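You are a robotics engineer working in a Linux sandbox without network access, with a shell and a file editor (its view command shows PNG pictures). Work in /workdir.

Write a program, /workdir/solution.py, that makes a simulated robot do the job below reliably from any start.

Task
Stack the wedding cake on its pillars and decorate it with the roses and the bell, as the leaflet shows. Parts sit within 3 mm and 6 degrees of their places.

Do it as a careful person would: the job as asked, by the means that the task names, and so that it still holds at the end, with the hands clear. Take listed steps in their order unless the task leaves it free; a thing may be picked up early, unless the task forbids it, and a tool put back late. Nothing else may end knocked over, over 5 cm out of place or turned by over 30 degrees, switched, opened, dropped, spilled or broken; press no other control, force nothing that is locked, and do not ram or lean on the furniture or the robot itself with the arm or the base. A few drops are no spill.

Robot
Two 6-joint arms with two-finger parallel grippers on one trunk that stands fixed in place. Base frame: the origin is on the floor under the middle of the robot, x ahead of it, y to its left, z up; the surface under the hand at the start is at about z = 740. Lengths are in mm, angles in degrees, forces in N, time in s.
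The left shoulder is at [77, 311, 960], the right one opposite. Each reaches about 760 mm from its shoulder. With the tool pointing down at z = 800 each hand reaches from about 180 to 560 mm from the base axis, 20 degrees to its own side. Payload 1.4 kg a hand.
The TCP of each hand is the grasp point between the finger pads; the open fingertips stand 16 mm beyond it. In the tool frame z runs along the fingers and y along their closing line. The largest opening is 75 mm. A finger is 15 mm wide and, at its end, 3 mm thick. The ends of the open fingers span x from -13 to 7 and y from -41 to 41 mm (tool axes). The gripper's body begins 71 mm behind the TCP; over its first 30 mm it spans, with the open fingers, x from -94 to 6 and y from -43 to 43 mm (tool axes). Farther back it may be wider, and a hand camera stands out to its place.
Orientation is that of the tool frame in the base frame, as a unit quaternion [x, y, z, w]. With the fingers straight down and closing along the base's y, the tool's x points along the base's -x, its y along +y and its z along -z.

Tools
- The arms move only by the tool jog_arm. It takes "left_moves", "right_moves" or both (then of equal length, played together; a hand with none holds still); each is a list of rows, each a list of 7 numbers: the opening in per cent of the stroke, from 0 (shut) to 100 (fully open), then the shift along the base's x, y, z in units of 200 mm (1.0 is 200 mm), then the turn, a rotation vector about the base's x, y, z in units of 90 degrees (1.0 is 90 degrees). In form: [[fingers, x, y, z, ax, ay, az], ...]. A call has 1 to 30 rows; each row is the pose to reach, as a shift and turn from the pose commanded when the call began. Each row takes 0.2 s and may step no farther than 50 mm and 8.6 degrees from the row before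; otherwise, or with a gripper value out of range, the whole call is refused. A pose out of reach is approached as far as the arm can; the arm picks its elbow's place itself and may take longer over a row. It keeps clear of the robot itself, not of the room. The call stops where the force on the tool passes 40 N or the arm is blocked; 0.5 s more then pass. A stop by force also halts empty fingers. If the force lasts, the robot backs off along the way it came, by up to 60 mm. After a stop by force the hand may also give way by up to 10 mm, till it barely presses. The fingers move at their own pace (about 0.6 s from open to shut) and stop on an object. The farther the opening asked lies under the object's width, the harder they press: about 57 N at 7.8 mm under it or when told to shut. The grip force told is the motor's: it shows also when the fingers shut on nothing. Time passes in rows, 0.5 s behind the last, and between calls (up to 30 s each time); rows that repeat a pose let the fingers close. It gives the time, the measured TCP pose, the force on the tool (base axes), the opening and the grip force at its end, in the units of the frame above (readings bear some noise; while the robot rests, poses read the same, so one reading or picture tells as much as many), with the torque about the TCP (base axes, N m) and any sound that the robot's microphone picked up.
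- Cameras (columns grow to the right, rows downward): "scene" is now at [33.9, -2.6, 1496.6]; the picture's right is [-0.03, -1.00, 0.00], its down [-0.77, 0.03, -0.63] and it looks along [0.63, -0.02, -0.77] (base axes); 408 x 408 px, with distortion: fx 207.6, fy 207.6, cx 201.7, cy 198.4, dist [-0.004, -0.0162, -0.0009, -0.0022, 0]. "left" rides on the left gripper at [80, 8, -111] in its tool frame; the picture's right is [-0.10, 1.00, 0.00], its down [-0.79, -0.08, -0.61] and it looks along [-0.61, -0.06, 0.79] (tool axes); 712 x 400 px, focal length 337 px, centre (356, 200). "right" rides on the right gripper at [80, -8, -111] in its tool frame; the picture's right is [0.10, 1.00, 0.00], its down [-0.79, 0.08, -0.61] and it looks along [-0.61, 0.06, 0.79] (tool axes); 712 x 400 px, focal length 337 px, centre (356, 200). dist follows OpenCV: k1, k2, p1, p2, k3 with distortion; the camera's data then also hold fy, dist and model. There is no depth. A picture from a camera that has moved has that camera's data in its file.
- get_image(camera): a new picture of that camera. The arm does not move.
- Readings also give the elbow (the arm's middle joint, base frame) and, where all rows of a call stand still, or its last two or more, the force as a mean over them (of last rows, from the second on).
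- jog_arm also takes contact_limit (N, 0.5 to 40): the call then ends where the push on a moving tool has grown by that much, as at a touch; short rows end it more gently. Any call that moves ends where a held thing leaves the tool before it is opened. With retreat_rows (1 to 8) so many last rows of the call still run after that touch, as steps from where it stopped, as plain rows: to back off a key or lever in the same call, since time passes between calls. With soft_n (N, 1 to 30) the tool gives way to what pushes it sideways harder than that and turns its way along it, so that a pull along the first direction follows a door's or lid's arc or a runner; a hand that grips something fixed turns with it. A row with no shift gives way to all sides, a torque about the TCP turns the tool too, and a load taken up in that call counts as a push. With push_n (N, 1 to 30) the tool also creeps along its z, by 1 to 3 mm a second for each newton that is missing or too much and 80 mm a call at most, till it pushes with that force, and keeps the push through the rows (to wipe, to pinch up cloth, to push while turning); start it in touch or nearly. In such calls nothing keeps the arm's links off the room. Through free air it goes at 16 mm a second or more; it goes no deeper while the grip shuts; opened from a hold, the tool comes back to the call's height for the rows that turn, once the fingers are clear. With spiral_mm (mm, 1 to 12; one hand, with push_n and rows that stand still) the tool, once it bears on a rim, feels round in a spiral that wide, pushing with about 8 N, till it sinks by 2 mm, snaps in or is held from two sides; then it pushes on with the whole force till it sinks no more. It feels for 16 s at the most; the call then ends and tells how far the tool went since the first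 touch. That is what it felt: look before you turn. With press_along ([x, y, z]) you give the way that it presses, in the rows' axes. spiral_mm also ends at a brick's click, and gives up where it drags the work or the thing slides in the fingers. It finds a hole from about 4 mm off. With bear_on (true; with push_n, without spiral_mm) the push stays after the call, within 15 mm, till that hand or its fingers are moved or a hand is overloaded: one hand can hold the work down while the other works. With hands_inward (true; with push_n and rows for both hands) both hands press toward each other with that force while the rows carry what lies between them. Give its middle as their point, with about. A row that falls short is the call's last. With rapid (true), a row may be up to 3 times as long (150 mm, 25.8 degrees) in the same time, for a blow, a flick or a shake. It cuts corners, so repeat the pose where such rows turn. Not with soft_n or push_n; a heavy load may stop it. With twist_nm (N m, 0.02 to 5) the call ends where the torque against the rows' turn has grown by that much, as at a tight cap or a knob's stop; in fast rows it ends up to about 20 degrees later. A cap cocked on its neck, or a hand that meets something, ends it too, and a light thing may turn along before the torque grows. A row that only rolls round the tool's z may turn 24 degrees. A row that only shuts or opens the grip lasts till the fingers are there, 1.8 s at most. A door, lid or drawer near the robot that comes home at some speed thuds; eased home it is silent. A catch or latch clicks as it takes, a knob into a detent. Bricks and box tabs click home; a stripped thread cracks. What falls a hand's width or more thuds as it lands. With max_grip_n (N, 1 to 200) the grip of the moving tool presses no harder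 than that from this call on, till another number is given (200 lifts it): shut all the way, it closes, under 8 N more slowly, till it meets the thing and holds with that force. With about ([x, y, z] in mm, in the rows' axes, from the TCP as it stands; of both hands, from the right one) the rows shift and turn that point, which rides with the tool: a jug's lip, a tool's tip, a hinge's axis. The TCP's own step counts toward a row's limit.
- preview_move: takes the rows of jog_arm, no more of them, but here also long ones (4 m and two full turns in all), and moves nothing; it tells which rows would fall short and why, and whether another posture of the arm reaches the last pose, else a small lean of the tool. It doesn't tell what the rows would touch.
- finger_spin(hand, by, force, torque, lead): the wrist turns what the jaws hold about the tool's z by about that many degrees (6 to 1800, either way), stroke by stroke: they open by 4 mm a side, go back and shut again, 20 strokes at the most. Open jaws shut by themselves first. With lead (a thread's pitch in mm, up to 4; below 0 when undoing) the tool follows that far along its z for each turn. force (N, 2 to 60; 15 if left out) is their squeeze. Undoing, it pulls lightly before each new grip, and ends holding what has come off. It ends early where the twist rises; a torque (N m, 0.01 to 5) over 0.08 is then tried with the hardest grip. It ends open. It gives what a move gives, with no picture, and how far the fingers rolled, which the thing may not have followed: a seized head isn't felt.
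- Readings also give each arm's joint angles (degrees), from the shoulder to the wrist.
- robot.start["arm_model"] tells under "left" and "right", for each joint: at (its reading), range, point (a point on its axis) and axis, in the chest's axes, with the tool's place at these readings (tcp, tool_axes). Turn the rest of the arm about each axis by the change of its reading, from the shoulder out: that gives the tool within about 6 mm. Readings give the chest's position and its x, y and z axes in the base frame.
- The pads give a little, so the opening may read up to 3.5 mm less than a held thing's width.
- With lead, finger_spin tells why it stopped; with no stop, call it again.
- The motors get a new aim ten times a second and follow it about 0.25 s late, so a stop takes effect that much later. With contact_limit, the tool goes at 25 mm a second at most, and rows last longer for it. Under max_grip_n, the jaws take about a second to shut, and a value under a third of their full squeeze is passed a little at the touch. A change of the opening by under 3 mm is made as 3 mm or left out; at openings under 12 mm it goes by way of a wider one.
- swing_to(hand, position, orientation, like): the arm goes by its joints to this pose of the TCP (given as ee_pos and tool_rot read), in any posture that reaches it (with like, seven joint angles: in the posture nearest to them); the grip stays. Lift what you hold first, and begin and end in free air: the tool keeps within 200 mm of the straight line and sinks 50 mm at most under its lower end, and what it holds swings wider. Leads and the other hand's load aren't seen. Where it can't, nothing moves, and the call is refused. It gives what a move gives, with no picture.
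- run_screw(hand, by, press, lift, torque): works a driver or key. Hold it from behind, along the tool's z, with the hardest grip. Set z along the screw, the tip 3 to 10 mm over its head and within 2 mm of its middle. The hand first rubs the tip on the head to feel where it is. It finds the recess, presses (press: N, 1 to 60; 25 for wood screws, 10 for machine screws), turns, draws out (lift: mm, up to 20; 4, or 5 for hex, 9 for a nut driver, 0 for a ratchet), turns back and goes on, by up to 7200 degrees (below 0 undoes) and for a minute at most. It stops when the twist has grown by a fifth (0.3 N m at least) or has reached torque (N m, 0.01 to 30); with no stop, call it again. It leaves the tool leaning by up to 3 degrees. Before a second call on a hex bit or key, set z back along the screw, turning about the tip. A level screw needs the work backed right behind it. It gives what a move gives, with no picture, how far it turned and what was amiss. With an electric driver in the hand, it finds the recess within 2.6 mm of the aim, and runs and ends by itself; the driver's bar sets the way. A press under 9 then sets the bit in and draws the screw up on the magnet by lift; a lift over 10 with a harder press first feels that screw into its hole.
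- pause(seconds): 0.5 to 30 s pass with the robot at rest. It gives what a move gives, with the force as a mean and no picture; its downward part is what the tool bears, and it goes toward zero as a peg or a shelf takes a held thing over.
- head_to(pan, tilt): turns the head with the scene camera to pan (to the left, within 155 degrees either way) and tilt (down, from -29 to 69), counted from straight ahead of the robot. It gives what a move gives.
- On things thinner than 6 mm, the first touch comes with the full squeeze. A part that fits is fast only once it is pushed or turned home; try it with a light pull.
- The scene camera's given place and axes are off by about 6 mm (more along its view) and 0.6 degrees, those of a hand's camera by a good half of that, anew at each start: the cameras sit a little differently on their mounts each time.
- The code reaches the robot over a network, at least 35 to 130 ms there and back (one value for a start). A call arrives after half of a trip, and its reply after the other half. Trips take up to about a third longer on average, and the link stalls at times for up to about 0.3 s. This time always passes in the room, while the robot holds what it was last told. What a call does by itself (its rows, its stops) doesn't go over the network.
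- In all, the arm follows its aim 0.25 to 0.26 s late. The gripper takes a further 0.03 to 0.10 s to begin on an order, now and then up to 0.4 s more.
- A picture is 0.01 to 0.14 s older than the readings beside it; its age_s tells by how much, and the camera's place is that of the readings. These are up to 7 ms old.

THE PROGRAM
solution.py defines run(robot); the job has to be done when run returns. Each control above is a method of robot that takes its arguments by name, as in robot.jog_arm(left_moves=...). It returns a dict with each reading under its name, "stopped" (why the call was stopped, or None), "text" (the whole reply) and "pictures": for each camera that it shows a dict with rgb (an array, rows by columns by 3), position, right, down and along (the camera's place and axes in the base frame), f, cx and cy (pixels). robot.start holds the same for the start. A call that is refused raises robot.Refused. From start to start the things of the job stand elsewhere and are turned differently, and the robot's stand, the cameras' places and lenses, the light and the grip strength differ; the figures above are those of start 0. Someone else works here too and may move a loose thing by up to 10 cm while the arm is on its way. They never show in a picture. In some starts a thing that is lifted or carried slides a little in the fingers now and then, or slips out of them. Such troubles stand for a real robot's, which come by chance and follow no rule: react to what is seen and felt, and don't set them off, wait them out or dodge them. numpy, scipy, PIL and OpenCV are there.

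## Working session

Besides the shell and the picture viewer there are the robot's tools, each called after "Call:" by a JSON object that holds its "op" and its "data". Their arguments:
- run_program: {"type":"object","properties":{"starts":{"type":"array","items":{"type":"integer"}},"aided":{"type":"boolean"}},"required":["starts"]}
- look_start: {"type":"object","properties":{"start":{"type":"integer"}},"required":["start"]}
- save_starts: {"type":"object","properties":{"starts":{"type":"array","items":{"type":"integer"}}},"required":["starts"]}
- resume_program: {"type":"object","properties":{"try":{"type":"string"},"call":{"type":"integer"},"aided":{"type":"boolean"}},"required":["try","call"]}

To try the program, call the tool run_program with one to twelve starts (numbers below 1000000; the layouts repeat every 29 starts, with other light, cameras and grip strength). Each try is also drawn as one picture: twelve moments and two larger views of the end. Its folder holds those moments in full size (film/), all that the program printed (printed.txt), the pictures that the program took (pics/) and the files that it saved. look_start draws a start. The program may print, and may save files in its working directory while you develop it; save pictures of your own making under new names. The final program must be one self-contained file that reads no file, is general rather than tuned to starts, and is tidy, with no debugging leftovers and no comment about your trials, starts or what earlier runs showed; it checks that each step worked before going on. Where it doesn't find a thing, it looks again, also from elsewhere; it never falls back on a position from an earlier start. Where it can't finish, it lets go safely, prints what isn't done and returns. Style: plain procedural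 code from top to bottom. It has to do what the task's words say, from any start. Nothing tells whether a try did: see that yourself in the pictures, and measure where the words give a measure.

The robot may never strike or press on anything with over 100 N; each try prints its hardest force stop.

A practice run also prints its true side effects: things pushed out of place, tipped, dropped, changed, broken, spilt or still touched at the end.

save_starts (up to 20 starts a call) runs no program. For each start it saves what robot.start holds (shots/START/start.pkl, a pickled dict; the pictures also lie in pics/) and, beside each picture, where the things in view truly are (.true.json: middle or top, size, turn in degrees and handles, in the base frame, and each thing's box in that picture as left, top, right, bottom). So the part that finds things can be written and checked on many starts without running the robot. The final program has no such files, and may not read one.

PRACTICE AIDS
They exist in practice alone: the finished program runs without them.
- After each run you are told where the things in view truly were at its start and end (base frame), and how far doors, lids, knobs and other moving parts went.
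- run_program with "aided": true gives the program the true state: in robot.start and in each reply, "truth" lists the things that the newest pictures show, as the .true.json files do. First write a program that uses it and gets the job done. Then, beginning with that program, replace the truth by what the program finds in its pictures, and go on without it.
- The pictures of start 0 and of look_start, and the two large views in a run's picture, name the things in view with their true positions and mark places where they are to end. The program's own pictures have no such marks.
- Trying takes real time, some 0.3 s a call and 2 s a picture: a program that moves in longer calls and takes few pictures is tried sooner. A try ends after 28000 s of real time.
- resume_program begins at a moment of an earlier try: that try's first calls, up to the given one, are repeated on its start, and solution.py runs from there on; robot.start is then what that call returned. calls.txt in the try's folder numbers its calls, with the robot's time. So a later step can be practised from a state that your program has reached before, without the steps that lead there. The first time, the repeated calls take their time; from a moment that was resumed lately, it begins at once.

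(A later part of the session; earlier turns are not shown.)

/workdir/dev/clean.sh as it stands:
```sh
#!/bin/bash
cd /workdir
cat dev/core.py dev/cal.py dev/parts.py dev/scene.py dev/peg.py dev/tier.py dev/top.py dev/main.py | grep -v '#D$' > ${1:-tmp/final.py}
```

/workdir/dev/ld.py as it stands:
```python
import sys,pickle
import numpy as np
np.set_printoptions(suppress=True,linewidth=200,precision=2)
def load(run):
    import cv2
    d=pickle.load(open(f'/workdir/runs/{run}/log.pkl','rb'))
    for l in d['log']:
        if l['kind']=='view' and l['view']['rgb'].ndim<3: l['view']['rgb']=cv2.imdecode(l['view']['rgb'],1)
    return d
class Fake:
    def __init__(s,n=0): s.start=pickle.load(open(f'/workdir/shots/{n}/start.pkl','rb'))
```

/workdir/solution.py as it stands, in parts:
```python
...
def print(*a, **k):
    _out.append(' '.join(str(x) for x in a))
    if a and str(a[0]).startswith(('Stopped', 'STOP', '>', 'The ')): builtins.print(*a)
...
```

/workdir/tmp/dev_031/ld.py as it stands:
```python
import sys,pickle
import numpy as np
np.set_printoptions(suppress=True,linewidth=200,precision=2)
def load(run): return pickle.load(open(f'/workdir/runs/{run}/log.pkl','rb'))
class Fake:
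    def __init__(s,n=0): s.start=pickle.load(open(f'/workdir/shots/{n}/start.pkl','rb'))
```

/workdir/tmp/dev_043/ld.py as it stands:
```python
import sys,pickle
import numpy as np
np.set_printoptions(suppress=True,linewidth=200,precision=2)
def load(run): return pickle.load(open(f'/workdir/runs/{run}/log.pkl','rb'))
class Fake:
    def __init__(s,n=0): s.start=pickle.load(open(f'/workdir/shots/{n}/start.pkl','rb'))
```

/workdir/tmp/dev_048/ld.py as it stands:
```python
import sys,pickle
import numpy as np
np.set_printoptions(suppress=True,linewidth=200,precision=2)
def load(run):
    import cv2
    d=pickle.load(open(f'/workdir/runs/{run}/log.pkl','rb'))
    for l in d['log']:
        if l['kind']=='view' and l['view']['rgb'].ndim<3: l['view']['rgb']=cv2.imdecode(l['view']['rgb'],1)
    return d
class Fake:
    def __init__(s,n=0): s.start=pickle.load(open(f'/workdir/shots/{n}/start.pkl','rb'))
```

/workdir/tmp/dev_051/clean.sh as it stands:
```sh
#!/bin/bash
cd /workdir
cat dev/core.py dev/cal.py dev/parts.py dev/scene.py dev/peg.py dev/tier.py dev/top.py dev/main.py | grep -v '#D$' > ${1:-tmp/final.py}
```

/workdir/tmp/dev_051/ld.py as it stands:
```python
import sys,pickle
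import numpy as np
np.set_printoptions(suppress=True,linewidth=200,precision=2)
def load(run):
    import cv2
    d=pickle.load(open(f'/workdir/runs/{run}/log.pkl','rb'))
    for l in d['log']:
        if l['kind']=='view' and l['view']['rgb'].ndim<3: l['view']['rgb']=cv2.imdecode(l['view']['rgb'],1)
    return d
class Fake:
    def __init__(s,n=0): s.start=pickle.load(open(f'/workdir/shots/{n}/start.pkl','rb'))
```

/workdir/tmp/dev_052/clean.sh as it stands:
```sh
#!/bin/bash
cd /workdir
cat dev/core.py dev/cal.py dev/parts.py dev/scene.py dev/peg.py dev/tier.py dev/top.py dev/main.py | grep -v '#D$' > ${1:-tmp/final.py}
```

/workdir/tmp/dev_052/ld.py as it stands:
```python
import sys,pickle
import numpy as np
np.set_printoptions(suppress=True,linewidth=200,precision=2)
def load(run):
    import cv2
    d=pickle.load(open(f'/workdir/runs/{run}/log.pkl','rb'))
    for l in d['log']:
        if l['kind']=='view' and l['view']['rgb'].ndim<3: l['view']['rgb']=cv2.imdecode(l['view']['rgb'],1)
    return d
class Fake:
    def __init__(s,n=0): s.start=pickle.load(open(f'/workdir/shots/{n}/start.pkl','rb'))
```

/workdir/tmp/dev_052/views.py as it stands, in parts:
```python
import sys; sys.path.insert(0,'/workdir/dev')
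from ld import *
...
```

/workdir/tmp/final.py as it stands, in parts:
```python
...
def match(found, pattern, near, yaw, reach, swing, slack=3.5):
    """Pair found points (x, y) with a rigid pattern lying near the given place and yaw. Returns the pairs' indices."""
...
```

View /workdir/tmp/m.png

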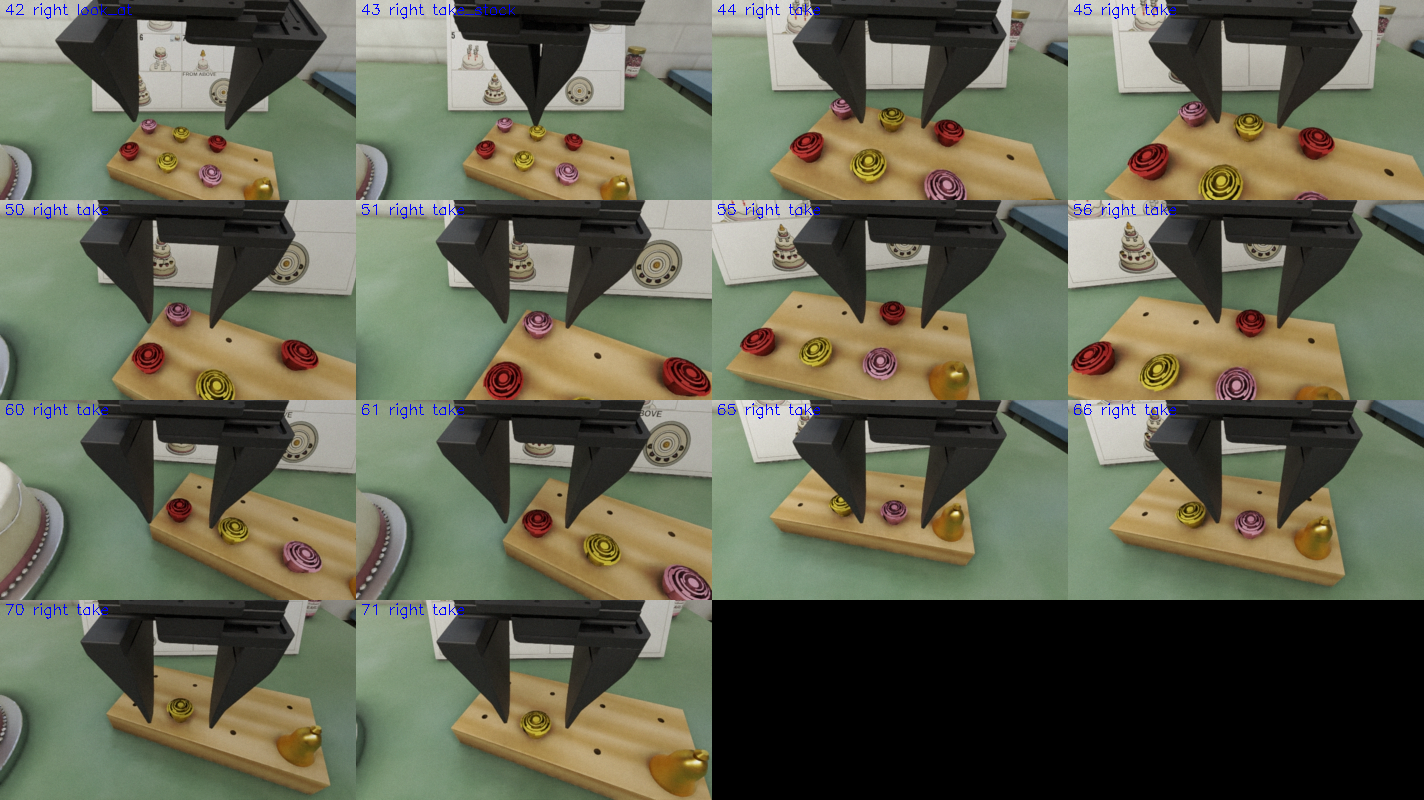

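```bash
cd /workdir; cat > tmp/leaf.py <<'E'
import sys; sys.path.insert(0,'/workdir/dev')
from ld import *
import cv2,os,re
def ims(run): return [l['view']['rgb'][::-1,::-1].copy() for l in load(run)['log'] if l['kind']=='view']
T=cv2.cvtColor(ims('053_start66')[51][72:190,545:662],cv2.COLOR_RGB2GRAY)
runs={}
for r in sorted(os.listdir('runs')):
    m=re.match(r'0(48|50|52|53)_start(\d+)$',r)
    if m and r!='052_start60': runs[int(m[2])%29]=r
tiles=[]
for k in sorted(runs):
    best=(-1,)
    for im in ims(runs[k])[10:]:
        g=cv2.cvtColor(cv2.resize(im,None,fx=.5,fy=.5,interpolation=cv2.INTER_AREA),cv2.COLOR_RGB2GRAY)
        for s in (.22,.27,.33,.4,.48,.57):
            t=cv2.resize(T,None,fx=s,fy=s,interpolation=cv2.INTER_AREA)
            _,v,_,(x,y)=cv2.minMaxLoc(cv2.matchTemplate(g,t,cv2.TM_CCOEFF_NORMED))
            if v+.25*s>best[0]: best=(v+.25*s,im[2*y:2*y+2*t.shape[0],2*x:2*x+2*t.shape[1]])
    t=cv2.resize(best[1],(270,270),interpolation=cv2.INTER_CUBIC).astype(np.float32); t=np.clip(t/np.percentile(t,92,axis=(0,1))*250,0,255)
    t=(255*(t/255)**.7).astype(np.uint8)[...,::-1].copy(); cv2.putText(t,str(k),(3,18),0,.6,(255,0,0),2); tiles.append(t)
while len(tiles)%5: tiles.append(0*tiles[0])
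cv2.imwrite('tmp/m.png',np.vstack([np.hstack(tiles[i:i+5]) for i in range(0,len(tiles),5)]))
E
time python3 tmp/leaf.py
```

```text
real	0m21.328s
user	0m21.031s
sys	0m0.304s
```

View /workdir/tmp/m.png

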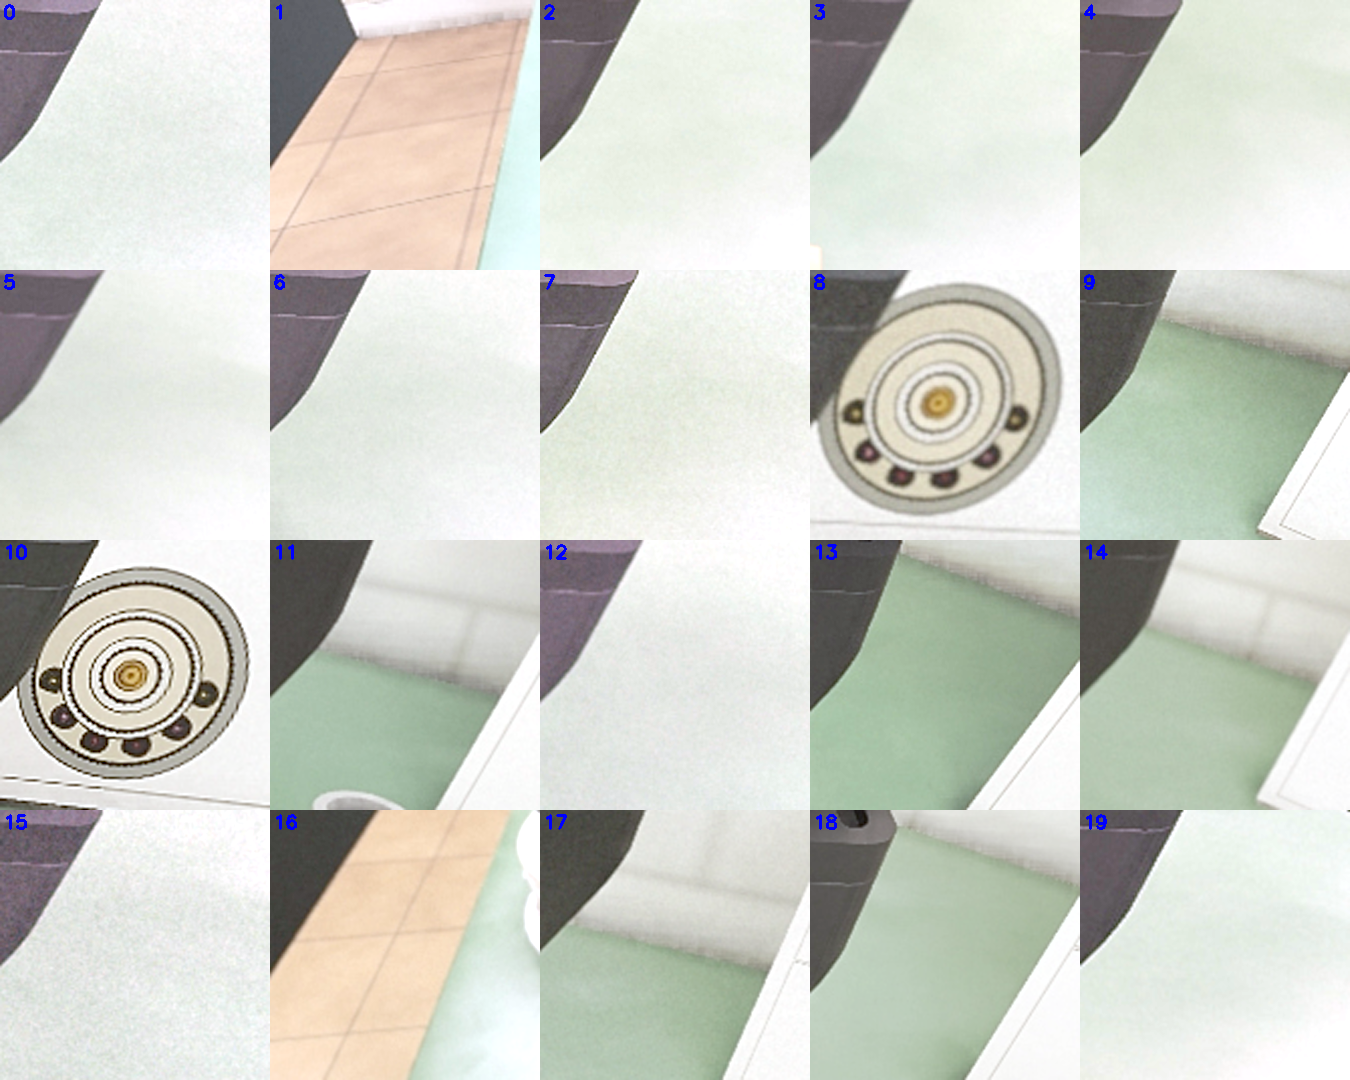

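```bash
cd /workdir; python3 - <<'E'
s=open('tmp/leaf.py').read()
s=s.replace("[72:190,545:662]","[92:172,563:641]").replace("best=(v+.25*s,im[2*y:2*y+2*t.shape[0],2*x:2*x+2*t.shape[1]])","m=int(t.shape[0]*.35); best=(v+.25*s,im[max(0,2*y-m):2*y+2*t.shape[0]+m,max(0,2*x-m):2*x+2*t.shape[1]+m])")
s=s.replace("(.22,.27,.33,.4,.48,.57)","(.25,.28,.31,.35,.39,.43,.48,.53,.59)").replace(".25*s",".4*s")
open('tmp/leaf.py','w').write(s)
E
time python3 tmp/leaf.py
```

```text
real	0m24.675s
user	0m24.498s
sys	0m0.260s
```

View /workdir/tmp/m.png

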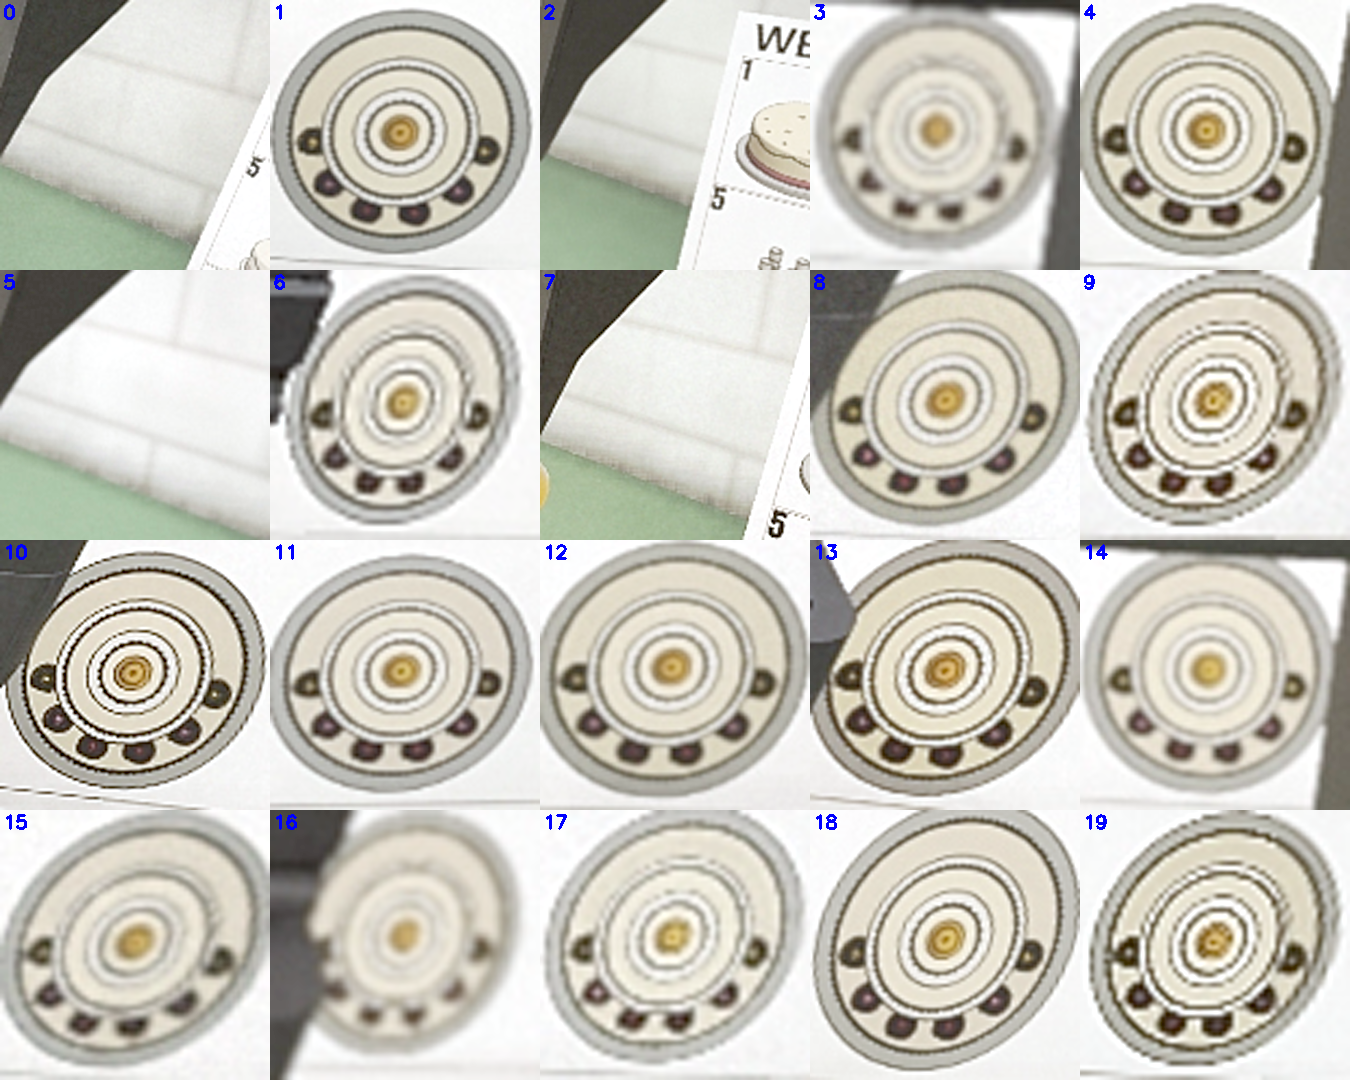

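```bash
cd /workdir; rm -rf tmp/dev_053; cp -r dev tmp/dev_053; dev/clean.sh solution.py; python3 tmp/lint.py solution.py | head -1; awk 'length>120' solution.py; wc -l solution.py; grep -nE 'print\(|#D|open\(|pickle|truth|mark\(|tipfit|"force"\]' solution.py; grep -nE '^\s*#' solution.py; python3 -c "
import importlib.util as u; s=u.spec_from_file_location('s','solution.py'); m=u.module_from_spec(s); s.loader.exec_module(m); print('imports fine')"; sed -n '/^def view_cake/,/^def pillar_profile/p' solution.py | tail -42; tail -52 solution.py; rm -rf __pycache__
```

```text
unused globals ['run']
1506 solution.py
1011:    set_fingers(arm, 0, rows=7, max_grip_n=part["force"])
1261:        print("The middle tier is set down again, as %s." % reason)
1364:    set_fingers(arm, 0, rows=9, max_grip_n=TOP_TIER["force"])
1501:        print("Stopped, as %s. Not done: %s." % (reason, ", ".join(to_do)))
1506:            print("The %s hand was not withdrawn, as %s." % (arm["side"], reason))
15:# The arms: which of the joints that are read can move, and how they give.
22:# An arm's errors: six joint offsets, six joints' flex per N m, the first joint's backlash, three turns of the camera.
26:# The tiers: radius of plate, radius of cake and height; how high each stands in the stack; the holes in their tops.
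67:# ---------------------------------------------------------------- arm model
171:# ---------------------------------------------------------------- moving
275:# ---------------------------------------------------------------- cameras
378:# ---------------------------------------------------------------- calibration
380:# Where the left hand looks from: x and y from the cake's middle, z, heading and pitch. The right hand mirrors it.
431:    # First from the plainest pictures alone, then, with the errors roughly known, from all.
451:# ---------------------------------------------------------------- round parts in pictures
458:# A profile lists heights over the part's seat with its radius there, from the stem's tip up; rings are the heights of
459:# gold rings. Rack and spacing give its rack's top and the distance of the holes there. It is gripped at the height
460:# hold, pad behind the TCP, with at least this pitch and with this force; the fingers then stand width apart.
609:    # A ring shows its height better than its place sideways, and the pads keep a pillar from leaning sideways.
663:# ---------------------------------------------------------------- the table from the head
721:# ---------------------------------------------------------------- keeping clear
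811:# ---------------------------------------------------------------- finding tiers and parts with the hands' cameras
900:    # The spacing of the rack's holes gives the scale, and with it the true distance from the camera.
928:# ---------------------------------------------------------------- planting pillars, roses and the bell
930:# How far short of a hole's middle, and beside it, the tip is aimed on the way there and in each try that follows.
1078:            # The tip met the icing: the height of that touch tells how far from the camera it really is.
1138:# ---------------------------------------------------------------- the middle tier, between two open hands
1140:# Where the open fingers meet the plate's rim (tool frame), the tier's weight, each finger's squeeze (both in N),
1141:# and the height of the plate over the bottom tier once it stands on the pillars.
1305:# ---------------------------------------------------------------- the top tier, in one hand
1447:# ---------------------------------------------------------------- the job
imports fine
        return np.concatenate(parts)

    rough = least_squares(misfit, np.zeros(35 + 6 * len(sightings)), ftol=1e-3, max_nfev=10)
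    fit = least_squares(misfit, rough.x, loss="soft_l1", f_scale=2, ftol=1e-3, max_nfev=15)
    return prior + fit.x[:35] * spread, fit.cost


def icing_colour(view, spots):
    """The colours, with green as 1, just beside the holes that show at these pixels."""
    columns, rows = np.clip(spots + [18, 0], 0, [711, 399]).astype(int).T
    icing = cv2.blur(view["rgb"], (5, 5))[rows, columns]
    return icing / icing[:, 1:2]


def calibrate(arms, cake):
    """Fit both arms' errors to pictures of the bottom tier's holes. Returns the tier's place and yaw, or None."""
    views = [(k, view, dark_spots(view)) for k, arm in enumerate(arms) for view in view_cake(arm, cake)]
    values = prior = np.r_[USUAL_ERRORS, USUAL_ERRORS, cake[:2], 0]

    # First from the plainest pictures alone, then, with the errors roughly known, from all.
    for reach, swing, slack, least_holes, least_views in ((90, 60, 5, 7, 2), (25, 10, 3.5, 4, 4)):
        sightings = []
        for k, view, spots in views:
            found = on_level(placed(arms[k], view, values[16 * k:16 * k + 16]), spots, BOTTOM_TOP)
            seen, holes = match(found, HOLES["bottom"], values[32:34], values[34], reach, swing, slack)
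            if len(seen) >= least_holes:
                sightings.append((k, view, spots[seen], holes))
        if np.bincount([sighting[0] for sighting in sightings], minlength=2).min() < least_views:
            return None
        values, misfit = fit_errors(arms, sightings, prior)
    if misfit > 200:
        return None
    for k, arm in enumerate(arms):
        arm["errors"] = values[16 * k:16 * k + 16]
        colours = [icing_colour(view, spots) for which, view, spots, _ in sightings if which == k]
        arm["white"] = np.median(np.vstack(colours), axis=0).astype(np.float32)
    return np.array([values[32], values[33], BOTTOM_TOP]), values[34]


# ---------------------------------------------------------------- round parts in pictures

def pillar_profile(spike, height):
def prepare(robot, world, left, right):
    """Find the three tiers, and calibrate both arms on the bottom one while it stands still."""
    for pan, tilt in ((0, 55), (0, 55), (0, 55), (10, 50), (-10, 50)):
        robot.head_to(pan=pan, tilt=tilt)
        park(right)
        park(left)
        places = find_tiers(head_view(robot), [["bottom"], ["middle"], ["top"]])
        fitted = calibrate([right, left], places["bottom"]) if len(places) == 3 else None
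        if fitted and norm(find_tiers(head_view(robot), [["bottom"]]).get("bottom", 0) - places["bottom"]) < 4:
            break
    else:
        raise Failed("the cake was not found")
    world["head error"] = fitted[0][:2] - places["bottom"]
    for name, place in places.items():
        world["tiers"][name] = new_tier(name, place + world["head error"], fitted[1] if name == "bottom" else 0)


def set_pillars(arm, helper, name, tier):
    """Plant four pillars, the farthest first."""
    for k in sorted(range(4), key=lambda k: -norm(hole_of(tier, k) - arm["points"][0])):
        decorate(arm, helper, name, tier, k)
    park(arm)


def run(robot):
    """Do the leaflet's steps in their order."""
    world = {"tiers": {}, "stock": {"left": [], "right": []}, "racks": {"left": [], "right": []}}
    left, right, tiers = new_arm(robot, "left", world), new_arm(robot, "right", world), world["tiers"]
    to_do = ["tall pillars", "roses", "middle tier", "short pillars", "top tier", "bell"]
    try:
        prepare(robot, world, left, right)
        set_pillars(left, right, "tall pillar", tiers["bottom"])
        to_do.remove("tall pillars")
        for k, name in enumerate(ROSE_ORDER, 4):
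            decorate(right, left, name, tiers["bottom"], k)
        park(right)
        to_do.remove("roses")
        stack_middle(left, right)
        to_do.remove("middle tier")
        set_pillars(left, right, "short pillar", tiers["middle"])
        to_do.remove("short pillars")
        stack_top(right)
        to_do.remove("top tier")
        decorate(right, left, "bell", tiers["top"], 0)
        to_do.remove("bell")
    except (Failed, robot.Refused) as reason:
        print("Stopped, as %s. Not done: %s." % (reason, ", ".join(to_do)))
    for arm in (right, left):
        try:
            park(arm)
        except (Failed, robot.Refused) as reason:
            print("The %s hand was not withdrawn, as %s." % (arm["side"], reason))
```

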